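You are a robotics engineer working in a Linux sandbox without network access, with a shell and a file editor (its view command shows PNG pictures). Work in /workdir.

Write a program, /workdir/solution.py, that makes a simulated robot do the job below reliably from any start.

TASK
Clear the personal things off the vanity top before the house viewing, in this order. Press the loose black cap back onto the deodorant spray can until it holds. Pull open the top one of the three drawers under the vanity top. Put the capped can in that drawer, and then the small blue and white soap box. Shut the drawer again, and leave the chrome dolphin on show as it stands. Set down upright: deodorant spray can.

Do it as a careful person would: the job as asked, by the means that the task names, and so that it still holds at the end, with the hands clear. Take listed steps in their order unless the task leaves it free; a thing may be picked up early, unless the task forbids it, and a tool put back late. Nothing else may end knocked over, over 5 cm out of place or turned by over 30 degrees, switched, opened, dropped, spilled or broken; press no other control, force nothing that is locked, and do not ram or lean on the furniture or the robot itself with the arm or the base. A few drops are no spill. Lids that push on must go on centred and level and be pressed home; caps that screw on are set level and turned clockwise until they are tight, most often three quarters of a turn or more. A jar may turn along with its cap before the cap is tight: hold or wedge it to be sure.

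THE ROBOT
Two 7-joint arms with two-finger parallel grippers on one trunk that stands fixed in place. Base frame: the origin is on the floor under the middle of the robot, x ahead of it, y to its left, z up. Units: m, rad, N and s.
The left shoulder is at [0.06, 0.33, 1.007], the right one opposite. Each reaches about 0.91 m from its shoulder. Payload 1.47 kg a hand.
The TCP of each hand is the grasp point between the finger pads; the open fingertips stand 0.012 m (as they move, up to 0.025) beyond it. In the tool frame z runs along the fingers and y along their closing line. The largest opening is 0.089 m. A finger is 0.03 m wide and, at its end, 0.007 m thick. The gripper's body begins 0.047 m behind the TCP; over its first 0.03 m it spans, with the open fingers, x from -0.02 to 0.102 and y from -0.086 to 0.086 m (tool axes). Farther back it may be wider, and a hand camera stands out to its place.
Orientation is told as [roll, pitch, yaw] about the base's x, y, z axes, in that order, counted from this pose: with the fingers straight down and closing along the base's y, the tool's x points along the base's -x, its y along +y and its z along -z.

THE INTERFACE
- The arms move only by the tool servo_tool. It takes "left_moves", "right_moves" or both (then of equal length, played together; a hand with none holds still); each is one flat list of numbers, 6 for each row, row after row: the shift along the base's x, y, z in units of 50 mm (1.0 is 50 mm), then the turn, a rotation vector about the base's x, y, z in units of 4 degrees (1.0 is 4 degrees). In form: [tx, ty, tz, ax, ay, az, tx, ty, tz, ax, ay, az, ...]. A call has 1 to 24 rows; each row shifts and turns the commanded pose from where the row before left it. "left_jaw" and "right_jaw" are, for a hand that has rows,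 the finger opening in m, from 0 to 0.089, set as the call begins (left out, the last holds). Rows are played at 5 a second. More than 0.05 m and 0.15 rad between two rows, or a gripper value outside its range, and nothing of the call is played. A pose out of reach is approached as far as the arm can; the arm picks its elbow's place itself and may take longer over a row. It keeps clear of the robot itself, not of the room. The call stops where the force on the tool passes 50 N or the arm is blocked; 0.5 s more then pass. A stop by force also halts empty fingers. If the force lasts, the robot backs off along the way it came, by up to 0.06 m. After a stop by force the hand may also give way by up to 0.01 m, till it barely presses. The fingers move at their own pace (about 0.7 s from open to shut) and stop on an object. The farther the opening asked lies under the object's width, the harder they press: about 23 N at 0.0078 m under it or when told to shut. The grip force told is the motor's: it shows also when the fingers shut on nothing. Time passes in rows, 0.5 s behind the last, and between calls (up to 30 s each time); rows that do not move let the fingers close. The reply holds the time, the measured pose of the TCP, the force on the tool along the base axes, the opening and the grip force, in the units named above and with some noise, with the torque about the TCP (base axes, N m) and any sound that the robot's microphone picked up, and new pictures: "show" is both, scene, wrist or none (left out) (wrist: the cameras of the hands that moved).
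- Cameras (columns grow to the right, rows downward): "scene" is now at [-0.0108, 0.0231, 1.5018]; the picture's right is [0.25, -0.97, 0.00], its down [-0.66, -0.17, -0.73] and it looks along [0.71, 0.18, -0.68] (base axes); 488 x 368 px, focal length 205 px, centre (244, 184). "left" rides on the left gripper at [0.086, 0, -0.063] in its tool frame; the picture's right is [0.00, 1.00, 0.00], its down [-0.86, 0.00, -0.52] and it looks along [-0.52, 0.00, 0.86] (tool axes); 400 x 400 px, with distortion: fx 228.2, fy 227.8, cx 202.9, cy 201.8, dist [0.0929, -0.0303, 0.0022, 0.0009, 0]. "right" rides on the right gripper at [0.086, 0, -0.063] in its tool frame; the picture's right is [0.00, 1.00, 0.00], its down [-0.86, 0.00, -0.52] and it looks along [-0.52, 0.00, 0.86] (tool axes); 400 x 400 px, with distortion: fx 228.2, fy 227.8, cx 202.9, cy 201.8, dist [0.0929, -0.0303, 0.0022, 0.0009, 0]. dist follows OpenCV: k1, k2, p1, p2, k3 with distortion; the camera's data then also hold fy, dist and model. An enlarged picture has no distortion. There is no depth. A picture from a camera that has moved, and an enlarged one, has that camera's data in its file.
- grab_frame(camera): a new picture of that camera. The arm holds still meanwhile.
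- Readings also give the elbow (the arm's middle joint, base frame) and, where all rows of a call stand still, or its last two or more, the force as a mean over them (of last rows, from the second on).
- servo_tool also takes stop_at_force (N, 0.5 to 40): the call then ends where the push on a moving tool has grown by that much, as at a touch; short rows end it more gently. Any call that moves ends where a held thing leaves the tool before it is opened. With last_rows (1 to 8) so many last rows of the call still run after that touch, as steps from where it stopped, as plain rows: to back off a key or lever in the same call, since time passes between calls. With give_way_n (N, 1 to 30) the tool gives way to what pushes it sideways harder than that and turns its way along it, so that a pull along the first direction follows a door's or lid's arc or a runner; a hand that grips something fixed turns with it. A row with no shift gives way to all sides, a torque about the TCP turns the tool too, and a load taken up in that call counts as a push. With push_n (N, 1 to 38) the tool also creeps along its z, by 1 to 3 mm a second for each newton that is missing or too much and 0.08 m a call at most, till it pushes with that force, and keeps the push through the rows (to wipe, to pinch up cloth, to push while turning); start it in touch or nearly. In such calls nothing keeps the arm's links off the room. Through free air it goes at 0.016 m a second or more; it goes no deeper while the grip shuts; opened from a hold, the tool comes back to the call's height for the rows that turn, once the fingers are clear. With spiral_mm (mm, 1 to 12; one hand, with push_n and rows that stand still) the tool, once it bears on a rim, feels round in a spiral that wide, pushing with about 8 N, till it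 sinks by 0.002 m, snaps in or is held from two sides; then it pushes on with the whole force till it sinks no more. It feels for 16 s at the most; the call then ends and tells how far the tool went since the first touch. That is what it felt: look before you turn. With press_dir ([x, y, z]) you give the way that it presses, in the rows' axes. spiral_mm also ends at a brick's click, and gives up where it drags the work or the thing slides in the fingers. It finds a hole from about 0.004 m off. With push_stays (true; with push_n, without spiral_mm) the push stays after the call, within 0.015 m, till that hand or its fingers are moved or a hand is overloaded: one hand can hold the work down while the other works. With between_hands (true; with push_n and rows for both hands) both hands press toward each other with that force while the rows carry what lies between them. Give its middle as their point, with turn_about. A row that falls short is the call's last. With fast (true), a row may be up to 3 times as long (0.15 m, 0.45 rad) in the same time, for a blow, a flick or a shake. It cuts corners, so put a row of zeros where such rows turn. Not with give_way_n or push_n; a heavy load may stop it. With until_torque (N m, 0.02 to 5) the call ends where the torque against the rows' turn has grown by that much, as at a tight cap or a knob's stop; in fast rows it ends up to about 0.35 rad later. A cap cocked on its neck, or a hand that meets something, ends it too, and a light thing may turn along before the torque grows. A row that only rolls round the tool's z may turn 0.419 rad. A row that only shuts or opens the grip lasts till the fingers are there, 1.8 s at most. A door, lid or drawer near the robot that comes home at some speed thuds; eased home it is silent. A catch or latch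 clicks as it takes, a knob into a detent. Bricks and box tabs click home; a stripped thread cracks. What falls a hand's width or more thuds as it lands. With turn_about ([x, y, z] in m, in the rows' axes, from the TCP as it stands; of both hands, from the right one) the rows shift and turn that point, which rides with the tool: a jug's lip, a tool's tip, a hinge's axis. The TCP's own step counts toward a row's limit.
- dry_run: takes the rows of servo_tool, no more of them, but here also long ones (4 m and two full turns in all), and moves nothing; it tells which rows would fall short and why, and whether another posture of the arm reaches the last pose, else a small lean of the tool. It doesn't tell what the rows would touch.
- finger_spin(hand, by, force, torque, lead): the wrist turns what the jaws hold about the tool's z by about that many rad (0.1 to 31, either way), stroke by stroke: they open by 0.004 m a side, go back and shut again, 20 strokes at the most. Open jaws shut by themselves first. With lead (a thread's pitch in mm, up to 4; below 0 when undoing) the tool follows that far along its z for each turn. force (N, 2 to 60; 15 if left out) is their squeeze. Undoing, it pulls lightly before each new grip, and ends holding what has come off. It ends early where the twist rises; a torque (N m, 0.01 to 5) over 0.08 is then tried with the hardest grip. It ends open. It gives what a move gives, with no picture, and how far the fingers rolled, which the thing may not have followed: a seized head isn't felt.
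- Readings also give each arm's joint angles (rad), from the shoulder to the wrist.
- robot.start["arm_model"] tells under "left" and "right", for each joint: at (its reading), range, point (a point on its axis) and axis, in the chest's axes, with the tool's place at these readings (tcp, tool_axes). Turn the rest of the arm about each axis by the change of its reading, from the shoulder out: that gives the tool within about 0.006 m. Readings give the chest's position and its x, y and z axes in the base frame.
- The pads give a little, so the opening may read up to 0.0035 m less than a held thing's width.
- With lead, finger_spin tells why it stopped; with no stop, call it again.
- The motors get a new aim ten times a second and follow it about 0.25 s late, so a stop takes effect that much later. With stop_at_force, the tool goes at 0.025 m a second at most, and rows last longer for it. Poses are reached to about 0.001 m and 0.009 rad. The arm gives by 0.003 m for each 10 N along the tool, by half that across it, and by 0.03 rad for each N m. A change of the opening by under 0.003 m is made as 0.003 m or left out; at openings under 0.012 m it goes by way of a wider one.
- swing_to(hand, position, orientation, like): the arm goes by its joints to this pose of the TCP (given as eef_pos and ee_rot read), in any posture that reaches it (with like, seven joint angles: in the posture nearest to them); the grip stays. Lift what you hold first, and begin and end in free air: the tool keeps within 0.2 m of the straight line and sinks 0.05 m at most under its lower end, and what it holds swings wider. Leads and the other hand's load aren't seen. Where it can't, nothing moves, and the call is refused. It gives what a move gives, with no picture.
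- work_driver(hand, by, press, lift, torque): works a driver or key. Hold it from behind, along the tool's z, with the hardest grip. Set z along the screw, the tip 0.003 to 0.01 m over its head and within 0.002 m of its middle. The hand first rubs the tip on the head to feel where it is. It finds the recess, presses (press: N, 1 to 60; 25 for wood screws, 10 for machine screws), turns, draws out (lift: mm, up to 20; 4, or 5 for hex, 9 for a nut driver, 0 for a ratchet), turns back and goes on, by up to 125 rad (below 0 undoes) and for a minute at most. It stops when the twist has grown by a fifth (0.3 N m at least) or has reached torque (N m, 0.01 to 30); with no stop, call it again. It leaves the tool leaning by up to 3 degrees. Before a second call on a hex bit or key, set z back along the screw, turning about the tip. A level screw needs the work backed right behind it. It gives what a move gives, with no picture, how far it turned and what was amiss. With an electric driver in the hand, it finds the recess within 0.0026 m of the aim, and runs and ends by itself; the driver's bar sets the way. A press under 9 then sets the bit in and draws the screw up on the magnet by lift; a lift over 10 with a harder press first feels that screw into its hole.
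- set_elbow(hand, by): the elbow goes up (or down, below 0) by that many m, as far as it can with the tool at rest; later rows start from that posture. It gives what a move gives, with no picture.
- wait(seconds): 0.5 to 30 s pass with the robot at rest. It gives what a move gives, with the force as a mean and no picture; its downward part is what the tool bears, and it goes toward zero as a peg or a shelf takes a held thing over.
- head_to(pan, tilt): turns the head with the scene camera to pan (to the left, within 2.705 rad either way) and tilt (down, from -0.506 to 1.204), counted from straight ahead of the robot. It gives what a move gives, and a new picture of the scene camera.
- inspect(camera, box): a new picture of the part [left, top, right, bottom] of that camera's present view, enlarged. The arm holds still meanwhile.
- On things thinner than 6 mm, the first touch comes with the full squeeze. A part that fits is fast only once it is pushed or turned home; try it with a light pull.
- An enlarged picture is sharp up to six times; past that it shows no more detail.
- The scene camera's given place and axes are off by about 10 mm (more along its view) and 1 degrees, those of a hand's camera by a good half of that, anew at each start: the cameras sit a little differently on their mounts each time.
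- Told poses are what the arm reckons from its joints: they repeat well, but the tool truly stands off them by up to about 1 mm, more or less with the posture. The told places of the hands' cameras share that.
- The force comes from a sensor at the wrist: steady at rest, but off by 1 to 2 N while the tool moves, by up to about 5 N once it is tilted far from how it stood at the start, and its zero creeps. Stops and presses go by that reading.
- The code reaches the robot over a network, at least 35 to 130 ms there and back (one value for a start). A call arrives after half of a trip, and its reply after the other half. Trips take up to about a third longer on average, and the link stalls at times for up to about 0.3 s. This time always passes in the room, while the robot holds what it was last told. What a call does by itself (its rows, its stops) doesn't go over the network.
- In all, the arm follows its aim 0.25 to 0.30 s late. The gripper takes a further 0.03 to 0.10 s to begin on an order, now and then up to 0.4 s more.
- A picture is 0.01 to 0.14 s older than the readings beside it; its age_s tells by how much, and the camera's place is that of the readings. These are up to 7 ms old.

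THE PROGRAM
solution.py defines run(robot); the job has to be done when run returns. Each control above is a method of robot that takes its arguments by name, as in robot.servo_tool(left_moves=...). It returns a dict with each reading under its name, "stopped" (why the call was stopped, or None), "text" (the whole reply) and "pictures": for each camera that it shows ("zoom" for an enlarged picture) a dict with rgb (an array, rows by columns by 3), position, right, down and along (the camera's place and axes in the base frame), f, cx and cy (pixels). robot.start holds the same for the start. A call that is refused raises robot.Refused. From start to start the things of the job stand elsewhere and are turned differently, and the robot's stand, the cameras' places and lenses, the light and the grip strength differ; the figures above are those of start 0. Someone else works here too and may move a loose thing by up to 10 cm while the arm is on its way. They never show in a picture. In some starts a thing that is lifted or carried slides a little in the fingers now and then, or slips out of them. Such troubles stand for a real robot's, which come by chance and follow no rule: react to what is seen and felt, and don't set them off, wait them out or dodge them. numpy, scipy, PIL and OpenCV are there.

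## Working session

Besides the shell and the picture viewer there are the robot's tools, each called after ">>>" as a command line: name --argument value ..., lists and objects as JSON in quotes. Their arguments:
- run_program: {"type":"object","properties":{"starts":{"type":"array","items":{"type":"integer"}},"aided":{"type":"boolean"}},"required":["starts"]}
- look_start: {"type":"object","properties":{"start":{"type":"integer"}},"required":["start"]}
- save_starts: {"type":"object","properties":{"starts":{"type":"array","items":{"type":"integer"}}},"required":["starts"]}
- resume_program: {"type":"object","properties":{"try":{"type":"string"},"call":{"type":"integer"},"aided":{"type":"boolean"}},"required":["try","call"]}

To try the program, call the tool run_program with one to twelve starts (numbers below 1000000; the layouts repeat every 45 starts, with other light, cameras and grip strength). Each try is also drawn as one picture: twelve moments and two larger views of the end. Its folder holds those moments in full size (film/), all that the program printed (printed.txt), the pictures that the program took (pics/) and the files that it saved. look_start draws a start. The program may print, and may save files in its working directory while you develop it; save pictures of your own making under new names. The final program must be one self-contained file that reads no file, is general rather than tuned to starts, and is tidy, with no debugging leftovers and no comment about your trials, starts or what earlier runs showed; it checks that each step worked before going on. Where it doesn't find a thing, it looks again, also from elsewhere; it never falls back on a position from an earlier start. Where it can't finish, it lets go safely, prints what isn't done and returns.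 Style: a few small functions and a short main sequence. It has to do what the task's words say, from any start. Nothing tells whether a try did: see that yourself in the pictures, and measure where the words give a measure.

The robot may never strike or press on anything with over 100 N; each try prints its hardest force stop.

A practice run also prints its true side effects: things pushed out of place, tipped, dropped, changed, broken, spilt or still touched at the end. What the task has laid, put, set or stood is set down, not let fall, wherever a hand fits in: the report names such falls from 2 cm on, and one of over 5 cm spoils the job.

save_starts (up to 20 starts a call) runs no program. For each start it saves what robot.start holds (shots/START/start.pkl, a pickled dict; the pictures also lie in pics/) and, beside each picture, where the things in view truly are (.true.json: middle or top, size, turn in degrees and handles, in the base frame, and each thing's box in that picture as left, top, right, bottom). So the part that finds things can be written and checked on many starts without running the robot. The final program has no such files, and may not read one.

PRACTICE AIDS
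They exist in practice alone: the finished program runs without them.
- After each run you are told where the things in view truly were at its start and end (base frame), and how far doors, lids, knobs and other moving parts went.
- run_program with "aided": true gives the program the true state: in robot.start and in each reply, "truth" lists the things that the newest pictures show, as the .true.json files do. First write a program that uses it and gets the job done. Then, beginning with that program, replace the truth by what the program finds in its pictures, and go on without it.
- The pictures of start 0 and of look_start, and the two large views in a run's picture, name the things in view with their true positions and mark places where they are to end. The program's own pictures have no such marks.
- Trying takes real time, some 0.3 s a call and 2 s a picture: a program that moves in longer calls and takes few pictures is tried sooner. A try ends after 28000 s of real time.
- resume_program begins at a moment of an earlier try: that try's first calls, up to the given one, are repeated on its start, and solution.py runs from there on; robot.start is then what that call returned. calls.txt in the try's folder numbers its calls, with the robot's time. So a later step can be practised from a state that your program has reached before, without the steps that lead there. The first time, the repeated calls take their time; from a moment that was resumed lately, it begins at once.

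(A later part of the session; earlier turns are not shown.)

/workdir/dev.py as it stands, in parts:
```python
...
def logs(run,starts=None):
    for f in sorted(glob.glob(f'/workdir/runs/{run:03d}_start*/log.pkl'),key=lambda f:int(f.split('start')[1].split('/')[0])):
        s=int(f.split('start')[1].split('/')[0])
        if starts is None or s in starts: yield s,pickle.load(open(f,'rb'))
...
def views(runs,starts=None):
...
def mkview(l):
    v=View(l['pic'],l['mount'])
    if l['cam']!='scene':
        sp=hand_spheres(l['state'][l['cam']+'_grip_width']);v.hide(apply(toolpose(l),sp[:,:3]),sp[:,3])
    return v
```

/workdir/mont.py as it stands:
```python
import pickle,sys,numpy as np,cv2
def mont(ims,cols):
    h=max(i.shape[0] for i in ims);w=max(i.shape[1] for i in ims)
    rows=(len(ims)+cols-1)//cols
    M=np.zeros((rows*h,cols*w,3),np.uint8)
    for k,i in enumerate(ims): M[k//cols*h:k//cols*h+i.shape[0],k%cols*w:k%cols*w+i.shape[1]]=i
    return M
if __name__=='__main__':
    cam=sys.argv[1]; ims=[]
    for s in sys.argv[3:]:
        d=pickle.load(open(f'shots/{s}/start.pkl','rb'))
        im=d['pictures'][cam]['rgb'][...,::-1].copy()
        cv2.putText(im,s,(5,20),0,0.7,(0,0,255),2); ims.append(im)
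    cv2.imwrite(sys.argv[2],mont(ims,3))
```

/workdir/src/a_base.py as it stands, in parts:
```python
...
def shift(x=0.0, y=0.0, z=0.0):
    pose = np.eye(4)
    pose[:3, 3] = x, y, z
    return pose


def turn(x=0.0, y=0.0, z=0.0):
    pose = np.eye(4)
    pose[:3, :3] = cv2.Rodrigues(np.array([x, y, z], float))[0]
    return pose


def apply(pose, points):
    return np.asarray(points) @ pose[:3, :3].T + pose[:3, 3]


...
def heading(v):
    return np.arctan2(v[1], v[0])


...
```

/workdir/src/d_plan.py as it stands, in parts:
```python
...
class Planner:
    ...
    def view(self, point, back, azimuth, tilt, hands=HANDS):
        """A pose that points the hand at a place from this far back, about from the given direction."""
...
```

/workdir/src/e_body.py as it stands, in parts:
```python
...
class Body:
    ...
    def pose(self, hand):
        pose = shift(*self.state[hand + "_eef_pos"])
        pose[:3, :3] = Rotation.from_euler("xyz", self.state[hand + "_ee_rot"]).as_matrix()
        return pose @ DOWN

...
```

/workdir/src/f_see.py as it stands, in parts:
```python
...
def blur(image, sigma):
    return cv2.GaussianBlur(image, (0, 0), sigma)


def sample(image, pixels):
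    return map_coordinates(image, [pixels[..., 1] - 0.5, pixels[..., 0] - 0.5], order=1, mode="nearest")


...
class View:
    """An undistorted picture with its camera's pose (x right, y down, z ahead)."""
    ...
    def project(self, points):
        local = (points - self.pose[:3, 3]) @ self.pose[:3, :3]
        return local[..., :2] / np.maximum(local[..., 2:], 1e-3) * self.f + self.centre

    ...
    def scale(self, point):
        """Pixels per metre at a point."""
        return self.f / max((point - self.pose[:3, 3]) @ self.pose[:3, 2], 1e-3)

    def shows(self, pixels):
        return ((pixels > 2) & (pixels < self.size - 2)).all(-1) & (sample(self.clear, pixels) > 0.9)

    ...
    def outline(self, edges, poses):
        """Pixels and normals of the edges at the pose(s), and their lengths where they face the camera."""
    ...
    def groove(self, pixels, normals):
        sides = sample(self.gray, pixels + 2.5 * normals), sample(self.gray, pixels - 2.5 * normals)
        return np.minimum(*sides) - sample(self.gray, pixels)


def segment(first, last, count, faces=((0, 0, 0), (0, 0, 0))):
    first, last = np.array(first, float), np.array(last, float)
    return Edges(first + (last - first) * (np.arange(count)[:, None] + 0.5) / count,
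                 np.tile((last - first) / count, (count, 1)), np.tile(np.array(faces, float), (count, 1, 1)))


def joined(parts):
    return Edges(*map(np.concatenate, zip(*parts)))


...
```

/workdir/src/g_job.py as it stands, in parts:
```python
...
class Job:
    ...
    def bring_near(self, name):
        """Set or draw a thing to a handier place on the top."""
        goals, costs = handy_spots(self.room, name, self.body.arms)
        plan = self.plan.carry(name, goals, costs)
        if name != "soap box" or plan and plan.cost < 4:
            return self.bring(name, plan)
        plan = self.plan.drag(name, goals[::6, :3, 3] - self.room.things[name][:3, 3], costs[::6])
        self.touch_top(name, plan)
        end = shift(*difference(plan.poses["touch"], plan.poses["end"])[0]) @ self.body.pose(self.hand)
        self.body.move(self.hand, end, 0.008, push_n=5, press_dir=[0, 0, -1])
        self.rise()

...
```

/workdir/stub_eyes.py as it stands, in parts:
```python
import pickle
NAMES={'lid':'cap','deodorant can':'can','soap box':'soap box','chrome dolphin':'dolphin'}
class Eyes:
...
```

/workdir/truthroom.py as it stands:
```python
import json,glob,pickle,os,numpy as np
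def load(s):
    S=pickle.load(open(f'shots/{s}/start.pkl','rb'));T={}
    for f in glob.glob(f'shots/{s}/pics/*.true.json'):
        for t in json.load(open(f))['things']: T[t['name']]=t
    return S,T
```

View /workdir/v/a.png

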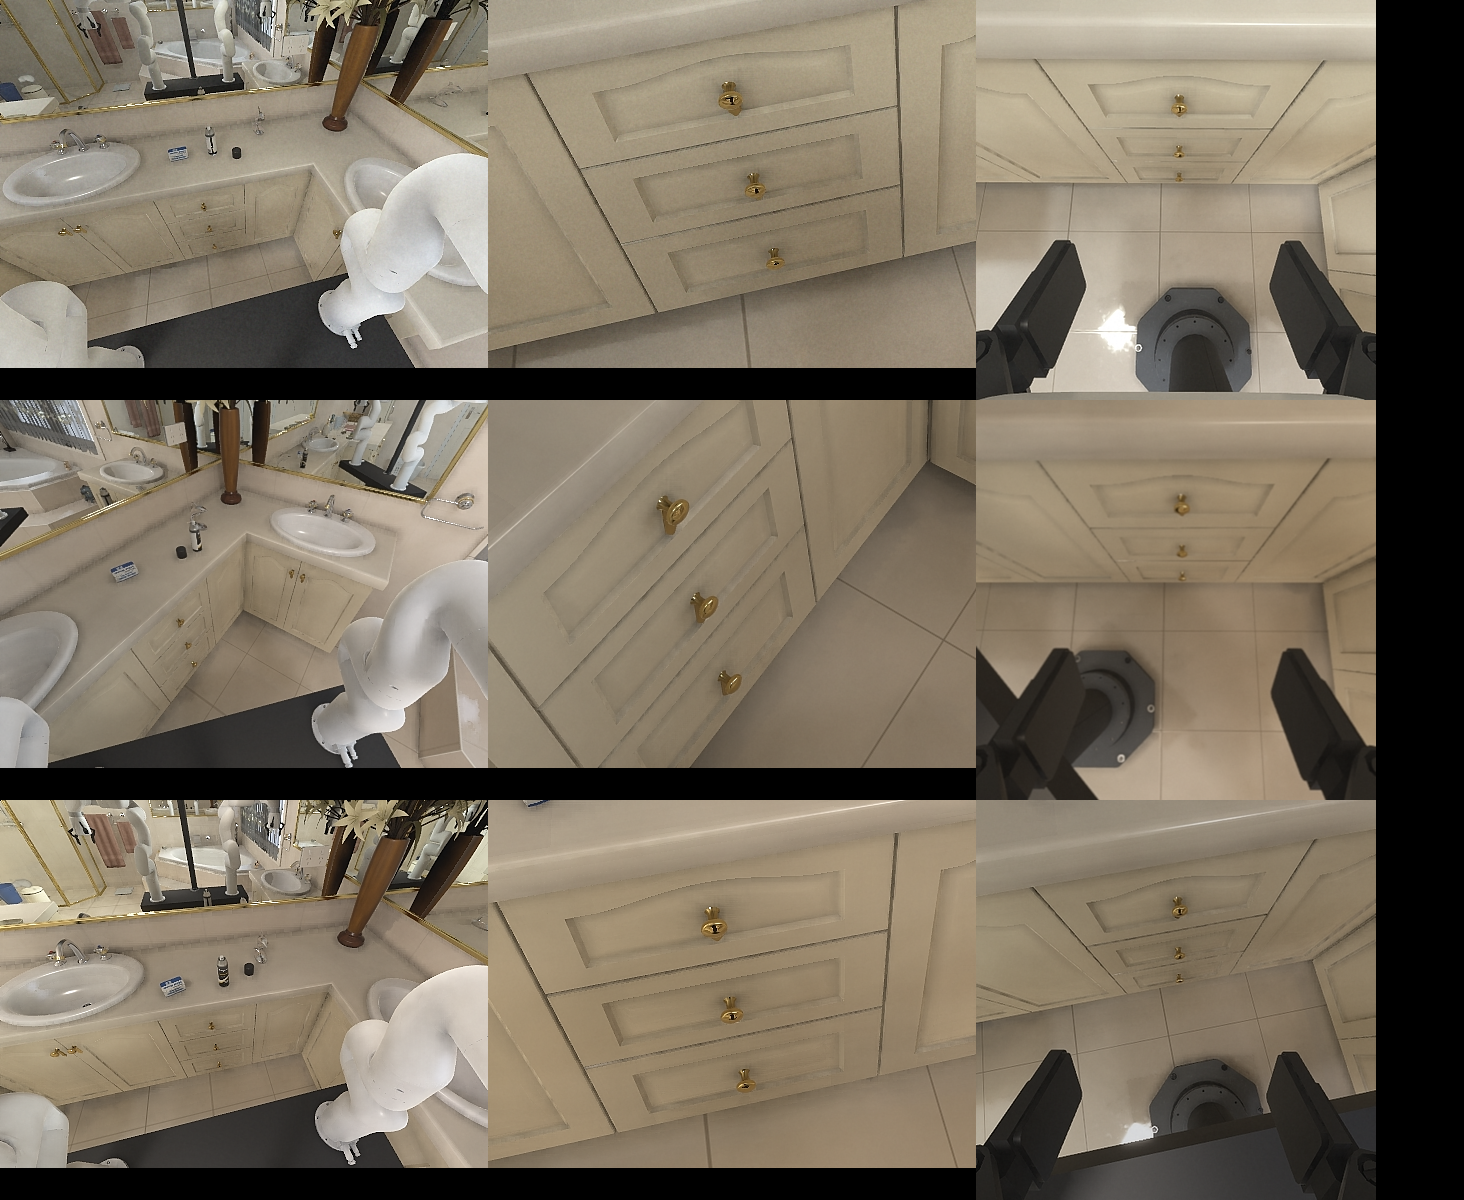

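```bash
cd /workdir && export OMP_NUM_THREADS=1 OPENBLAS_NUM_THREADS=1 && cat > t6.py <<'E'
from dev import *
from scipy.ndimage import median_filter, maximum_filter
def grid(*axes): return np.stack(np.meshgrid(*axes,indexing='ij'),-1).reshape(-1,len(axes))
def golden(view,size):
    """"""
    r,g,b=np.moveaxis(view.rgb+10,2,0)
    yellow=blur(np.log((r+g)/2/b),size/5)
    return yellow-cv2.morphologyEx(yellow,cv2.MORPH_OPEN,np.ones((int(2*size)|1,)*2))
def find_knobs(view,spots):
    size=0.03*view.scale(np.r_[spots.mean(0),KNOB_Z[1]])
    gold=cv2.dilate(golden(view,size),np.ones((int(size/2)|1,)*2))
    px=view.project(np.stack([np.insert(spots,2,z,1) for z in KNOB_Z],1))
    sc=np.sqrt(sample(gold,px)*view.shows(px)+1e-9).prod(1)**(2/3)
    return sc
if __name__=='__main__':
  spots=grid(np.arange(.25,.95,.005),np.arange(-.7,.7,.005))
  for run in (13,16):
    for s,L in logs(run):
        l=L[0];v=View(l['pic']);t=time.time()
        sc=find_knobs(v,spots);k=sc.argmax()
        T=[t for t in pickle.load(open(f'shots/{s}/pics/000_scene.true.json','rb')) ] if 0 else None
        import truthroom;S,T=truthroom.load(s);d=T['vanity top drawer']
        far=np.linalg.norm(spots-spots[k],axis=1)>.08
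        print(run,s,spots[k].round(3),(spots[k]-d['handles'][0][:2]).round(3),sc[k].round(2),sc[far].max().round(2),round(time.time()-t,2))
E
python t6.py
```

```text
13 0 [0.645 0.035] [ 0.013 -0.025] 0.23 0.07 0.03
13 8 [0.585 0.145] [0.004 0.045] 0.25 0.07 0.03
13 28 [ 0.41 -0.41] [-0.008 -0.006] 0.24 0.09 0.03
13 44 [ 0.475 -0.41 ] [-0.014 -0.006] 0.22 0.06 0.03
16 0 [0.645 0.035] [ 0.013 -0.025] 0.23 0.07 0.03
16 1 [0.605 0.05 ] [-0.027 -0.01 ] 0.22 0.06 0.03
16 2 [0.58 0.06] [-0.001  0.   ] 0.26 0.05 0.03
16 4 [0.54  0.075] [0.008 0.015] 0.24 0.08 0.03
16 5 [0.52  0.015] [-0.012  0.005] 0.24 0.07 0.03
16 6 [0.575 0.065] [-0.007  0.005] 0.23 0.04 0.03
16 7 [0.595 0.05 ] [ 0.014 -0.01 ] 0.22 0.08 0.03
16 8 [0.585 0.145] [0.004 0.045] 0.28 0.07 0.02
16 9 [0.56  0.015] [0.028 0.005] 0.24 0.08 0.03
16 10 [0.52 0.01] [-0.012  0.   ] 0.25 0.07 0.03
16 11 [0.575 0.045] [-0.007 -0.015] 0.28 0.08 0.03
16 12 [0.54 0.04] [ 0.009 -0.02 ] 0.24 0.08 0.03
```

```bash
cd /workdir && export OMP_NUM_THREADS=1 OPENBLAS_NUM_THREADS=1 && cat > t7.py <<'E'
from dev import *
def front_edges(x=.022,yl=.215,yr=-.215,z1=.575,z2=.365):
    return joined([segment((x,yl,.2),(x,yl,.76),28),segment((x,yr,.2),(x,yr,.76),28),segment((x,-.2,z1),(x,.2,z1),20),segment((x,-.2,z2),(x,.2,z2),20)])
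D=[]
for l in views([16,15]):
    if l['name']!='front': continue
    v=mkview(l);E=front_edges();V=l['vanity']
    px,n,ln=v.outline(E,V);off=np.linspace(-6,6,49)
    st=v.groove(px[:,None]+off[:,None]*n[:,None],n[:,None]);b=st.argmax(1);pk=st.max(1)
    cr=np.maximum(st-.6*pk[:,None],1e-9)*(abs(off-off[b][:,None])<2);o=cr@off/cr.sum(1)
    ok=(pk>3)&v.shows(px)
    D.append((v,V,px+n*o[:,None],n,ok))
    print(l['id'],[(np.median(o[a:b][ok[a:b]]).round(1),np.median(pk[a:b]).round(0)) for a,b in((0,14),(14,28),(28,42),(42,56),(56,76),(76,96))])
def res(p):
    E=front_edges(*p)
    return np.concatenate([((v.project(apply(V,E.points))-t)*n).sum(1)[ok] for v,V,t,n,ok in D])
r=least_squares(res,[.022,.215,-.215,.575,.365],loss='soft_l1');print(r.x.round(4),np.median(abs(r.fun)))
r=least_squares(lambda p:res([.022,*p]),[.215,-.215,.575,.365],loss='soft_l1');print(r.x.round(4),np.median(abs(r.fun)))
E
python t7.py | sed 's/np.float..//g'
```

```text
16/0/2 [((0.6), (23.0)), ((1.0), (40.0)), ((-0.4), (26.0)), ((-0.7), (43.0)), ((2.2), (17.0)), ((-5.5), (8.0))]
16/1/2 [((-0.6), (14.0)), ((-0.3), (24.0)), ((0.4), (19.0)), ((-0.2), (33.0)), ((0.3), (5.0)), ((-1.1), (6.0))]
16/2/2 [((-1.2), (13.0)), ((-0.8), (23.0)), ((1.4), (10.0)), ((0.8), (23.0)), ((-1.0), (15.0)), ((4.2), (1.0))]
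16/4/2 [((0.2), (15.0)), ((0.5), (22.0)), ((0.4), (15.0)), ((-0.2), (27.0)), ((1.3), (19.0)), ((-0.2), (8.0))]
16/5/2 [((1.0), (21.0)), ((1.2), (33.0)), ((-0.1), (16.0)), ((-0.6), (26.0)), ((2.3), (16.0)), ((0.8), (6.0))]
16/6/2 [((-0.8), (15.0)), ((-0.1), (25.0)), ((0.9), (14.0)), ((0.4), (22.0)), ((-0.0), (8.0)), ((-1.7), (4.0))]
16/7/2 [((0.3), (18.0)), ((0.4), (26.0)), ((0.4), (20.0)), ((0.2), (37.0)), ((1.0), (17.0)), ((-0.4), (8.0))]
16/8/2 [((-0.8), (10.0)), ((-0.8), (17.0)), ((0.4), (15.0)), ((-0.3), (23.0)), ((0.1), (8.0)), ((-1.1), (7.0))]
16/9/2 [((0.1), (19.0)), ((0.5), (27.0)), ((0.1), (19.0)), ((-0.2), (34.0)), ((1.4), (17.0)), ((-0.3), (8.0))]
16/10/2 [((0.3), (23.0)), ((0.0), (38.0)), ((-0.2), (18.0)), ((-1.2), (32.0)), ((2.1), (19.0)), ((0.2), (10.0))]
16/11/2 [((-0.8), (18.0)), ((-0.5), (27.0)), ((0.0), (19.0)), ((-0.3), (31.0)), ((0.4), (12.0)), ((-1.0), (5.0))]
16/12/2 [((-1.4), (14.0)), ((-0.7), (23.0)), ((1.0), (14.0)), ((0.7), (23.0)), ((-0.7), (11.0)), ((-2.1), (9.0))]
15/1/2 [((-0.2), (13.0)), ((0.1), (24.0)), ((0.3), (17.0)), ((-0.3), (31.0)), ((0.8), (9.0)), ((-3.1), (8.0))]
15/3/2 [((-1.2), (16.0)), ((-0.5), (27.0)), ((-0.9), (16.0)), ((-1.3), (28.0)), ((1.5), (10.0)), ((-0.2), (9.0))]
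15/4/2 [((-0.1), (16.0)), ((0.1), (22.0)), ((0.3), (14.0)), ((-0.3), (30.0)), ((1.2), (15.0)), ((-0.5), (5.0))]
[ 0.0256  0.2173 -0.218   0.5641  0.366 ] 0.5881508330624317
[ 0.2147 -0.2151  0.5706  0.3751] 0.5885970348272098
```

```bash
cd /workdir && export OMP_NUM_THREADS=1 OPENBLAS_NUM_THREADS=1 && cat > t6.py <<'E'
from dev import *
import truthroom
def grid(*axes): return np.stack(np.meshgrid(*axes,indexing='ij'),-1).reshape(-1,len(axes))
def levels(spots,z=0.0):
    """Upright poses for rows of x, y and turn."""
    poses=np.tile(np.eye(4),(len(spots),1,1))
    poses[:,:3,:3]=Rotation.from_rotvec(spots[:,2:]*(0,0,1)).as_matrix();poses[:,:2,3]=spots[:,:2];poses[:,2,3]=z
    return poses
FRONT=joined([segment((.022,y,.2),(.022,y,.76),28) for y in(.215,-.215)]+[segment((.022,-.2,z),(.022,.2,z),20) for z in(.571,.375)])
def golden(view,size):
    r,g,b=np.moveaxis(view.rgb+10,2,0)
    yellow=blur(np.log((r+g)/2/b),size/5)
    return cv2.morphologyEx(yellow,cv2.MORPH_TOPHAT,np.ones((int(2*size)|1,)*2))
def find_knobs(view,spots):
    size=0.03*view.scale(np.r_[spots.mean(0),KNOB_Z[1]])
    gold=blur(cv2.dilate(golden(view,size),np.ones((int(size/2)|1,)*2)),1)
    px=view.project(np.stack([np.insert(spots,2,z,1) for z in KNOB_Z],1))
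    sc=np.sqrt(sample(gold,px)*view.shows(px)+1e-9).prod(1)**(2/3)
    return spots[sc.argmax()],sc.max()
def find_front(view,knob,yaws):
    poses=levels(grid(*(knob[:,None]+np.arange(-.012,.013,.004)),yaws))
    px,n,ln=view.outline(FRONT,poses)
    sc=np.sqrt(np.clip(view.groove(px,n),0,20)*view.shows(px)).mean(1)
    P=poses[sc.argmax()]
    st,miss,ln=fit(view,FRONT,lambda s:P@shift(*s[:2])@turn(z=s[2]),np.array([.02,.02,.05]),(4,2),view.groove,2)
    return P@shift(*st[:2])@turn(z=st[2]),np.mean(miss[ln>0]<1.5),sc.max()
def err(V,T):
    d=np.linalg.inv(T)@V;return (d[:2,3]*1e3).round(1),np.degrees(heading(d[:3,0])).round(2)
if __name__=='__main__':
  spots=grid(np.arange(.25,.95,.005),np.arange(-.7,.7,.005))
  for run in (13,16):
    for s,L in logs(run):
        S,T=truthroom.load(s);d=T['vanity top drawer'];VT=shift(*d['handles'][0][:2])@turn(z=heading(-np.array(d['axis'])))
        v=View(L[0]['pic']);t=time.time()
        knob,q=find_knobs(v,spots);V,good,sc=find_front(v,knob,np.arange(-1.2,1.2,.03))
        out=f'{run} {s} {q:.2f} {err(V,VT)} {good:.2f} {sc:.1f} {time.time()-t:.1f}s'
        if run==16:
            l=[l for l in views([16],[s]) if l['name']=='front'][0];v=mkview(l);t=time.time()
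            knob,q=find_knobs(v,V[:2,3]+grid(*[np.arange(-.08,.08,.003)]*2));V,good,sc=find_front(v,knob,heading(V[:3,0])+np.arange(-.15,.15,.015))
            out+=f' | {q:.2f} {err(V,VT)} {good:.2f} {sc:.1f} {time.time()-t:.1f}s'
        print(out)
E
python t6.py| sed 's/np.float..//g;s/array//g'
```

```text
13 0 0.22 (([ 16.8, -24.7]), (0.06)) 0.75 1.7 0.2s
13 8 0.24 (([30.1, 25.5]), (0.08)) 0.81 2.1 0.2s
13 28 0.23 (([ -1.1, -10.9]), (-0.96)) 0.58 1.7 0.2s
13 44 0.20 (([ -8.2, -13.8]), (1.12)) 0.76 2.1 0.2s
16 0 0.22 (([ 16.8, -24.7]), (0.06)) 0.75 1.7 0.2s | 0.29 (([-3.1,  1.4]), (-0.31)) 0.90 3.5 0.1s
16 1 0.20 (([-19.5,  -4.1]), (-0.2)) 0.78 2.1 0.2s | 0.25 (([ 0.7, -0.1]), (-0.13)) 0.94 3.0 0.1s
16 2 0.25 (([-2.9,  1.1]), (-1.55)) 0.91 2.3 0.2s | 0.25 (([4.2, 0.7]), (-0.16)) 0.79 2.7 0.1s
16 4 0.23 (([ 5.4, 16.4]), (1.65)) 0.77 1.9 0.2s | 0.29 (([-1.2,  0.4]), (-0.04)) 0.98 3.1 0.1s
16 5 0.23 (([-16.5,   7.5]), (-0.21)) 0.82 2.4 0.2s | 0.28 (([-3.4,  1.3]), (0.01)) 0.95 3.3 0.1s
16 6 0.22 (([-1.6, 13.6]), (-2.2)) 0.76 2.2 0.2s | 0.25 (([ 1.6, -0.5]), (0.23)) 0.89 2.9 0.1s
16 7 0.21 (([11.4, -9.2]), (0.05)) 0.86 3.0 0.2s | 0.30 (([-0.5,  1.3]), (-0.18)) 0.93 3.4 0.1s
16 8 0.27 (([30.2, 25.7]), (0.04)) 0.78 2.0 0.2s | 0.26 (([ 1.3, -0.9]), (-0.16)) 0.95 2.9 0.1s
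16 9 0.23 (([24.7,  1.3]), (-0.32)) 0.88 2.4 0.2s | 0.31 (([-1.4,  0.2]), (0.14)) 0.95 3.5 0.0s
16 10 0.24 (([-17.4,   0. ]), (0.22)) 0.88 2.6 0.2s | 0.30 (([-2.5,  0. ]), (-0.29)) 0.97 3.4 0.1s
16 11 0.26 (([ -8.2, -16.3]), (0.65)) 0.89 2.4 0.2s | 0.29 (([ 0.6, -0.6]), (-0.14)) 0.92 3.4 0.1s
16 12 0.23 (([  6.9, -16.1]), (-1.88)) 0.79 2.2 0.2s | 0.27 (([ 3.4, -0.8]), (0.16)) 0.94 3.2 0.1s
```

```bash
cd /workdir && export OMP_NUM_THREADS=1 OPENBLAS_NUM_THREADS=1 && cat > t8.py <<'E'
from dev import *
ims=[]
for l in views([16,17,15]):
    if l['cam']=='scene' or 'deodorant can' not in l['T']: continue
    t=l['T']['deodorant can'];v=View(l['pic'],l['mount']);c=np.array(t['centre'])
    if 'lid' in l['T'] and np.linalg.norm(np.array(l['T']['lid']['centre'])-c)<.08 and l['T']['lid']['centre'][2]>.9: continue
    top=c+(0,0,.05);p=v.project(top);sc=v.scale(top)
    if sc<1100 or not (50<p[0]<350 and 50<p[1]<350): continue
    h=sc*.05;M=np.array([[150/h,0,150-150/h*p[0]],[0,150/h,150-150/h*p[1]]])
    im=cv2.warpAffine(l['pic']['rgb'][...,::-1].copy(),M,(300,300),flags=cv2.INTER_CUBIC)
    e=v.pose[:3,3]-top
    for z,r in((.154,.009),(.123,.024),(0,.024)):
        P=v.project(c+np.c_[TURNS[:,:2,0]*r,np.full(24,z-.077)])-.5
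        for q in P@M[:,:2].T+M[:,2]: cv2.circle(im,q.round().astype(int).tolist(),1,(0,0,255),-1)
    cv2.putText(im,f"{l['id']} {np.degrees(np.arctan2(e[2],np.hypot(*e[:2]))):.0f}",(5,15),0,.5,(0,0,255));ims.append(im)
print(len(ims));cv2.imwrite('v/a.png',mont(ims[:20],5))
E
python t8.py
```

```text
29
```

View /workdir/v/a.png

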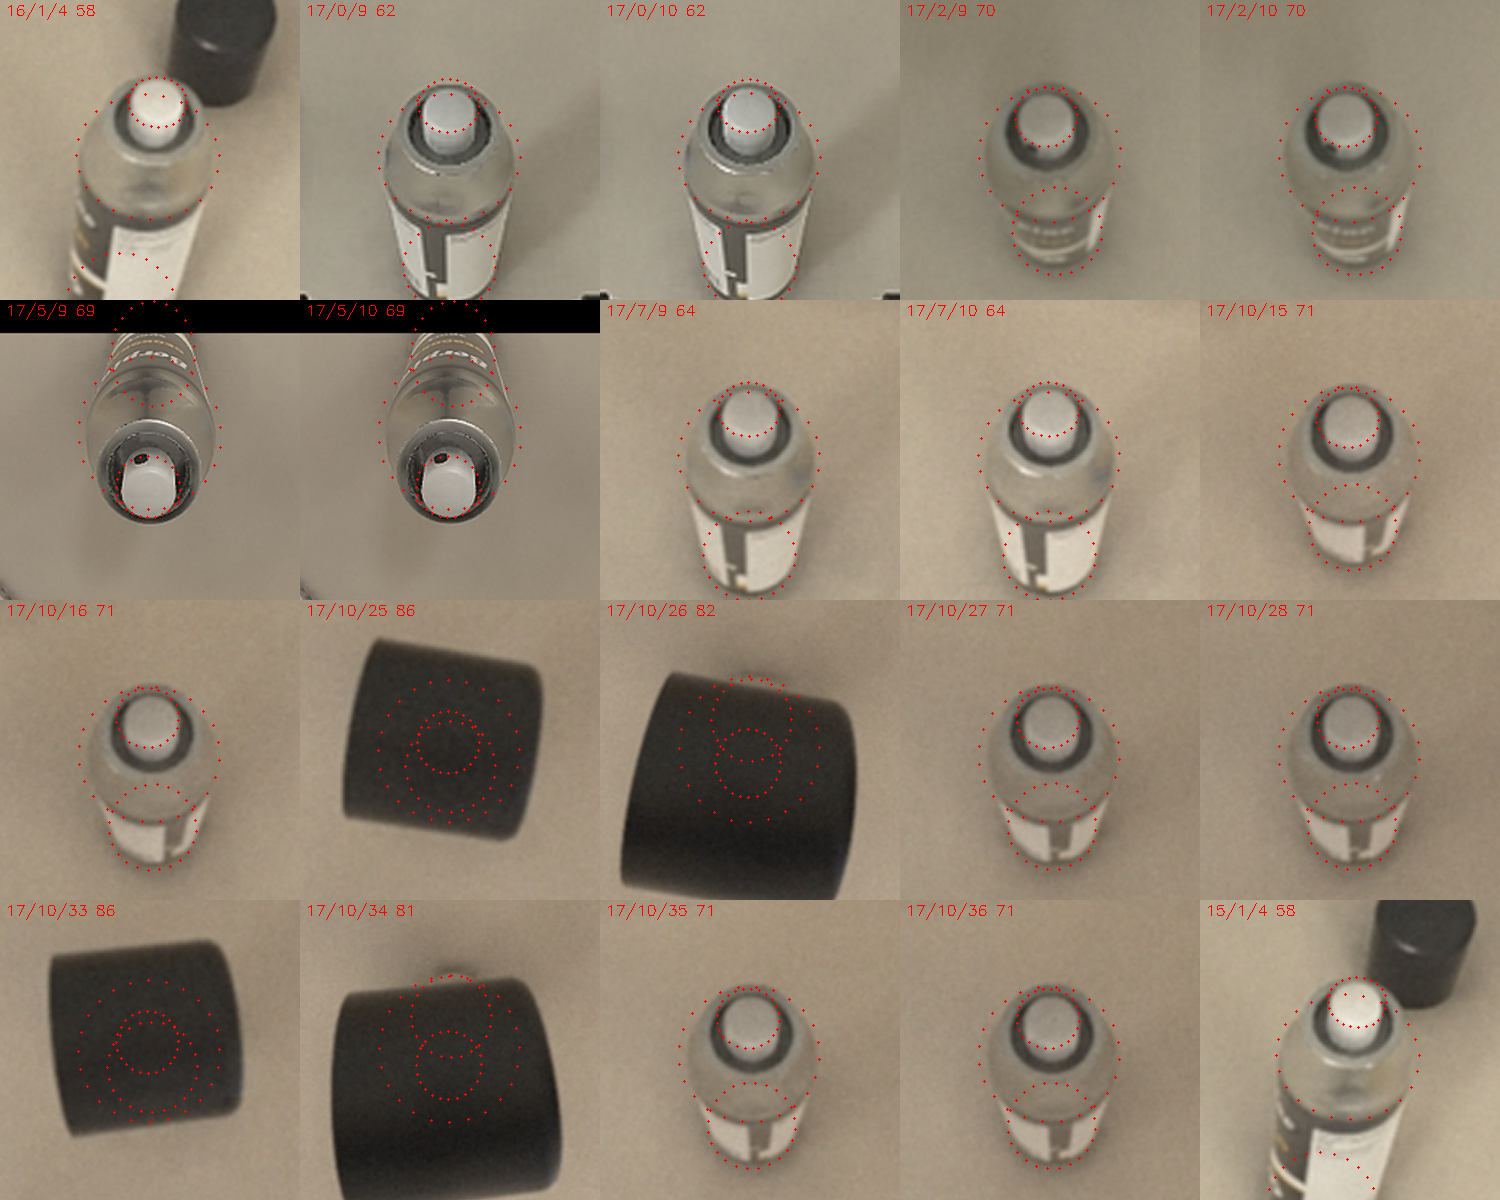

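```bash
cd /workdir && export OMP_NUM_THREADS=1 OPENBLAS_NUM_THREADS=1 && cat > t9.py <<'E'
from dev import *
R=np.arange(.004,.028,.00025);Z=np.arange(.105,.16,.0005)
def ringmap(v,foot,R,Z):
    e=v.pose[:3,3]-foot;a0=heading(e);a=a0+np.arange(36)*np.pi/18
    g=np.log(v.gray+10)
    def P(r): return v.project(foot+np.stack(np.broadcast_arrays(r[None,:,None]*np.cos(a),r[None,:,None]*np.sin(a),Z[:,None,None]),-1))
    return sample(g,P(R+.0006))-sample(g,P(R-.0006))
M=[]
for l in views([16,17,15]):
    if l['cam']=='scene' or 'deodorant can' not in l['T']: continue
    t=l['T']['deodorant can'];v=View(l['pic'],l['mount']);c=np.array(t['centre'])
    if 'lid' in l['T'] and np.linalg.norm(np.array(l['T']['lid']['centre'])-c)<.12 and l['T']['lid']['centre'][2]>.9: continue
    top=c+(0,0,.05);p=v.project(top);sc=v.scale(top)
    if sc<1000 or not (50<p[0]<350 and 50<p[1]<350): continue
    M.append(ringmap(v,c-(0,0,.077),R,Z))
M=np.array(M);print(M.shape)
ims=[]
for sel in (np.r_[0:36],np.r_[-8:9],np.r_[10:27]):
    m=M[...,sel].mean((0,3));im=np.clip(128+m*400,0,255).astype(np.uint8)[::-1]
    im=cv2.resize(im,None,fx=4,fy=6,interpolation=cv2.INTER_NEAREST);ims.append(cv2.cvtColor(im,cv2.COLOR_GRAY2BGR))
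    from scipy.ndimage import maximum_filter
    for i,j in zip(*np.nonzero((maximum_filter(abs(m),(15,9))==abs(m))&(abs(m)>.06))): print(round(R[j],4),round(Z[i],4),m[i,j].round(2),end=' | ')
    print()
cv2.imwrite('v/a.png',mont(ims,3))
E
python t9.py
```

```text
(41, 111, 96, 36)
0.013 0.142 0.15 | 0.0085 0.147 -0.2 | 
0.0233 0.11 0.1 | 0.0203 0.1125 -0.06 | 0.0128 0.141 0.2 | 0.0085 0.1475 -0.21 | 
0.0128 0.1435 0.11 | 0.009 0.1455 -0.18 | 0.0108 0.1535 0.07 | 
```

```bash
cd /workdir && export OMP_NUM_THREADS=1 OPENBLAS_NUM_THREADS=1 && cat > t10.py <<'E'
from dev import *
ims=[]
for l in views([17,15]):
    if l['cam']=='scene' or 'soap box' not in l['T']: continue
    t=l['T']['soap box'];v=View(l['pic'],l['mount']);c=np.array(t['centre'])
    P=shift(*c)@turn(z=np.radians(t['yaw']));p=v.project(c);sc=v.scale(c)
    if sc<800 or t['tilt']>3 or not (50<p[0]<350 and 50<p[1]<300): continue
    g=np.stack(np.meshgrid(np.linspace(-.075,.075,300),np.linspace(.075,-.075,300),[.016]),-1)[:,:,0]
    q=(v.project(apply(P,g))-.5).astype(np.float32)
    im=cv2.remap(l['pic']['rgb'][...,::-1].copy(),q[...,0],q[...,1],cv2.INTER_CUBIC)
    for x in(-1,1):
        for y in(-1,1): cv2.drawMarker(im,(150+92*x,150+62*y),(0,0,255),0,8)
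    e=v.pose[:3,3]-c
    cv2.putText(im,f"{l['id']} {np.degrees(np.arctan2(e[2],np.hypot(*e[:2]))):.0f} {sc:.0f}",(5,15),0,.5,(0,0,255));ims.append(im)
print(len(ims));cv2.imwrite('v/a.png',mont(ims[::max(len(ims)//15,1)][:15],5))
E
python t10.py
```

```text
45
```

View /workdir/v/a.png

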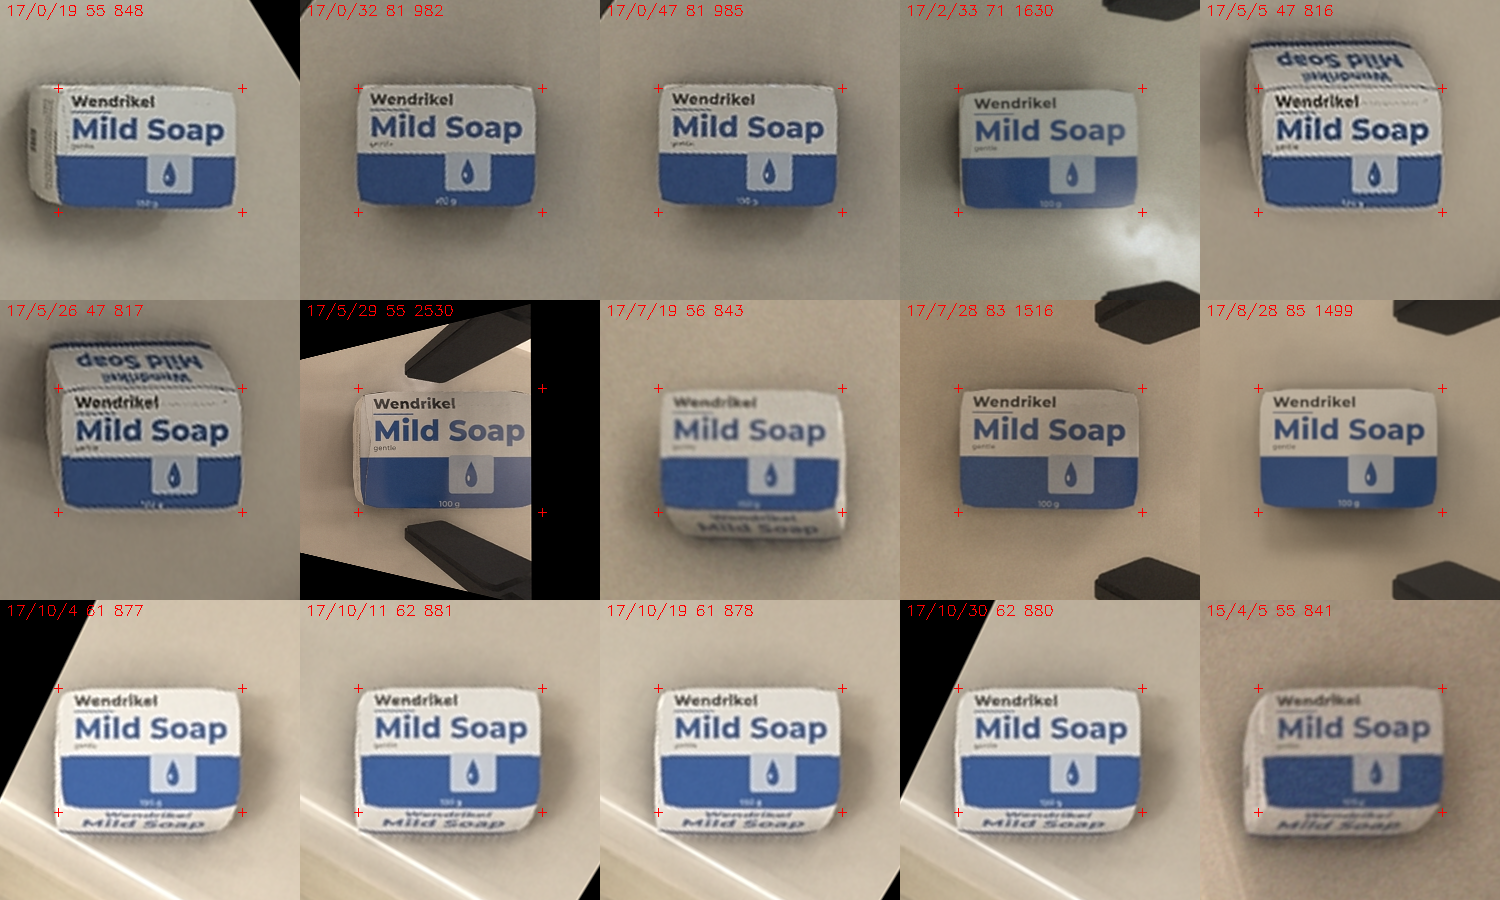

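```bash
cd /workdir && export OMP_NUM_THREADS=1 OPENBLAS_NUM_THREADS=1 && cat > t11.py <<'E'
from dev import *
ims=[];seen=set()
for l in views([15,17],[3,10,1,7]):
    if l['cam']=='scene': continue
    t=l['T'].get('lid')
    if l['id'].startswith('17/10/') and 9<=int(l['id'][6:])<=11: t=dict(centre=C10,tilt=90) if 'C10' in globals() else None
    if t is None: continue
    v=View(l['pic'],l['mount']);c=np.array(t['centre']);p=v.project(c);sc=v.scale(c)
    if not (20<p[0]<380 and 20<p[1]<380) or c[2]>.9 : continue
    h=sc*.045;M=np.array([[100/h,0,100-100/h*p[0]],[0,100/h,100-100/h*p[1]]])
    im=cv2.warpAffine(l['pic']['rgb'][...,::-1].copy(),M,(200,200),flags=cv2.INTER_CUBIC)
    bg=np.percentile(im,80);im=np.clip((im/bg)**.8*230,0,255).astype(np.uint8)
    e=v.pose[:3,3]-c
    cv2.putText(im,f"{l['id']} {np.degrees(np.arctan2(e[2],np.hypot(*e[:2]))):.0f} {sc:.0f} t{t['tilt']}",(5,15),0,.45,(0,0,255));ims.append(im)
print(len(ims));cv2.imwrite('v/a.png',mont(ims[:35],7))
E
python t11.py
```

```text
31
```

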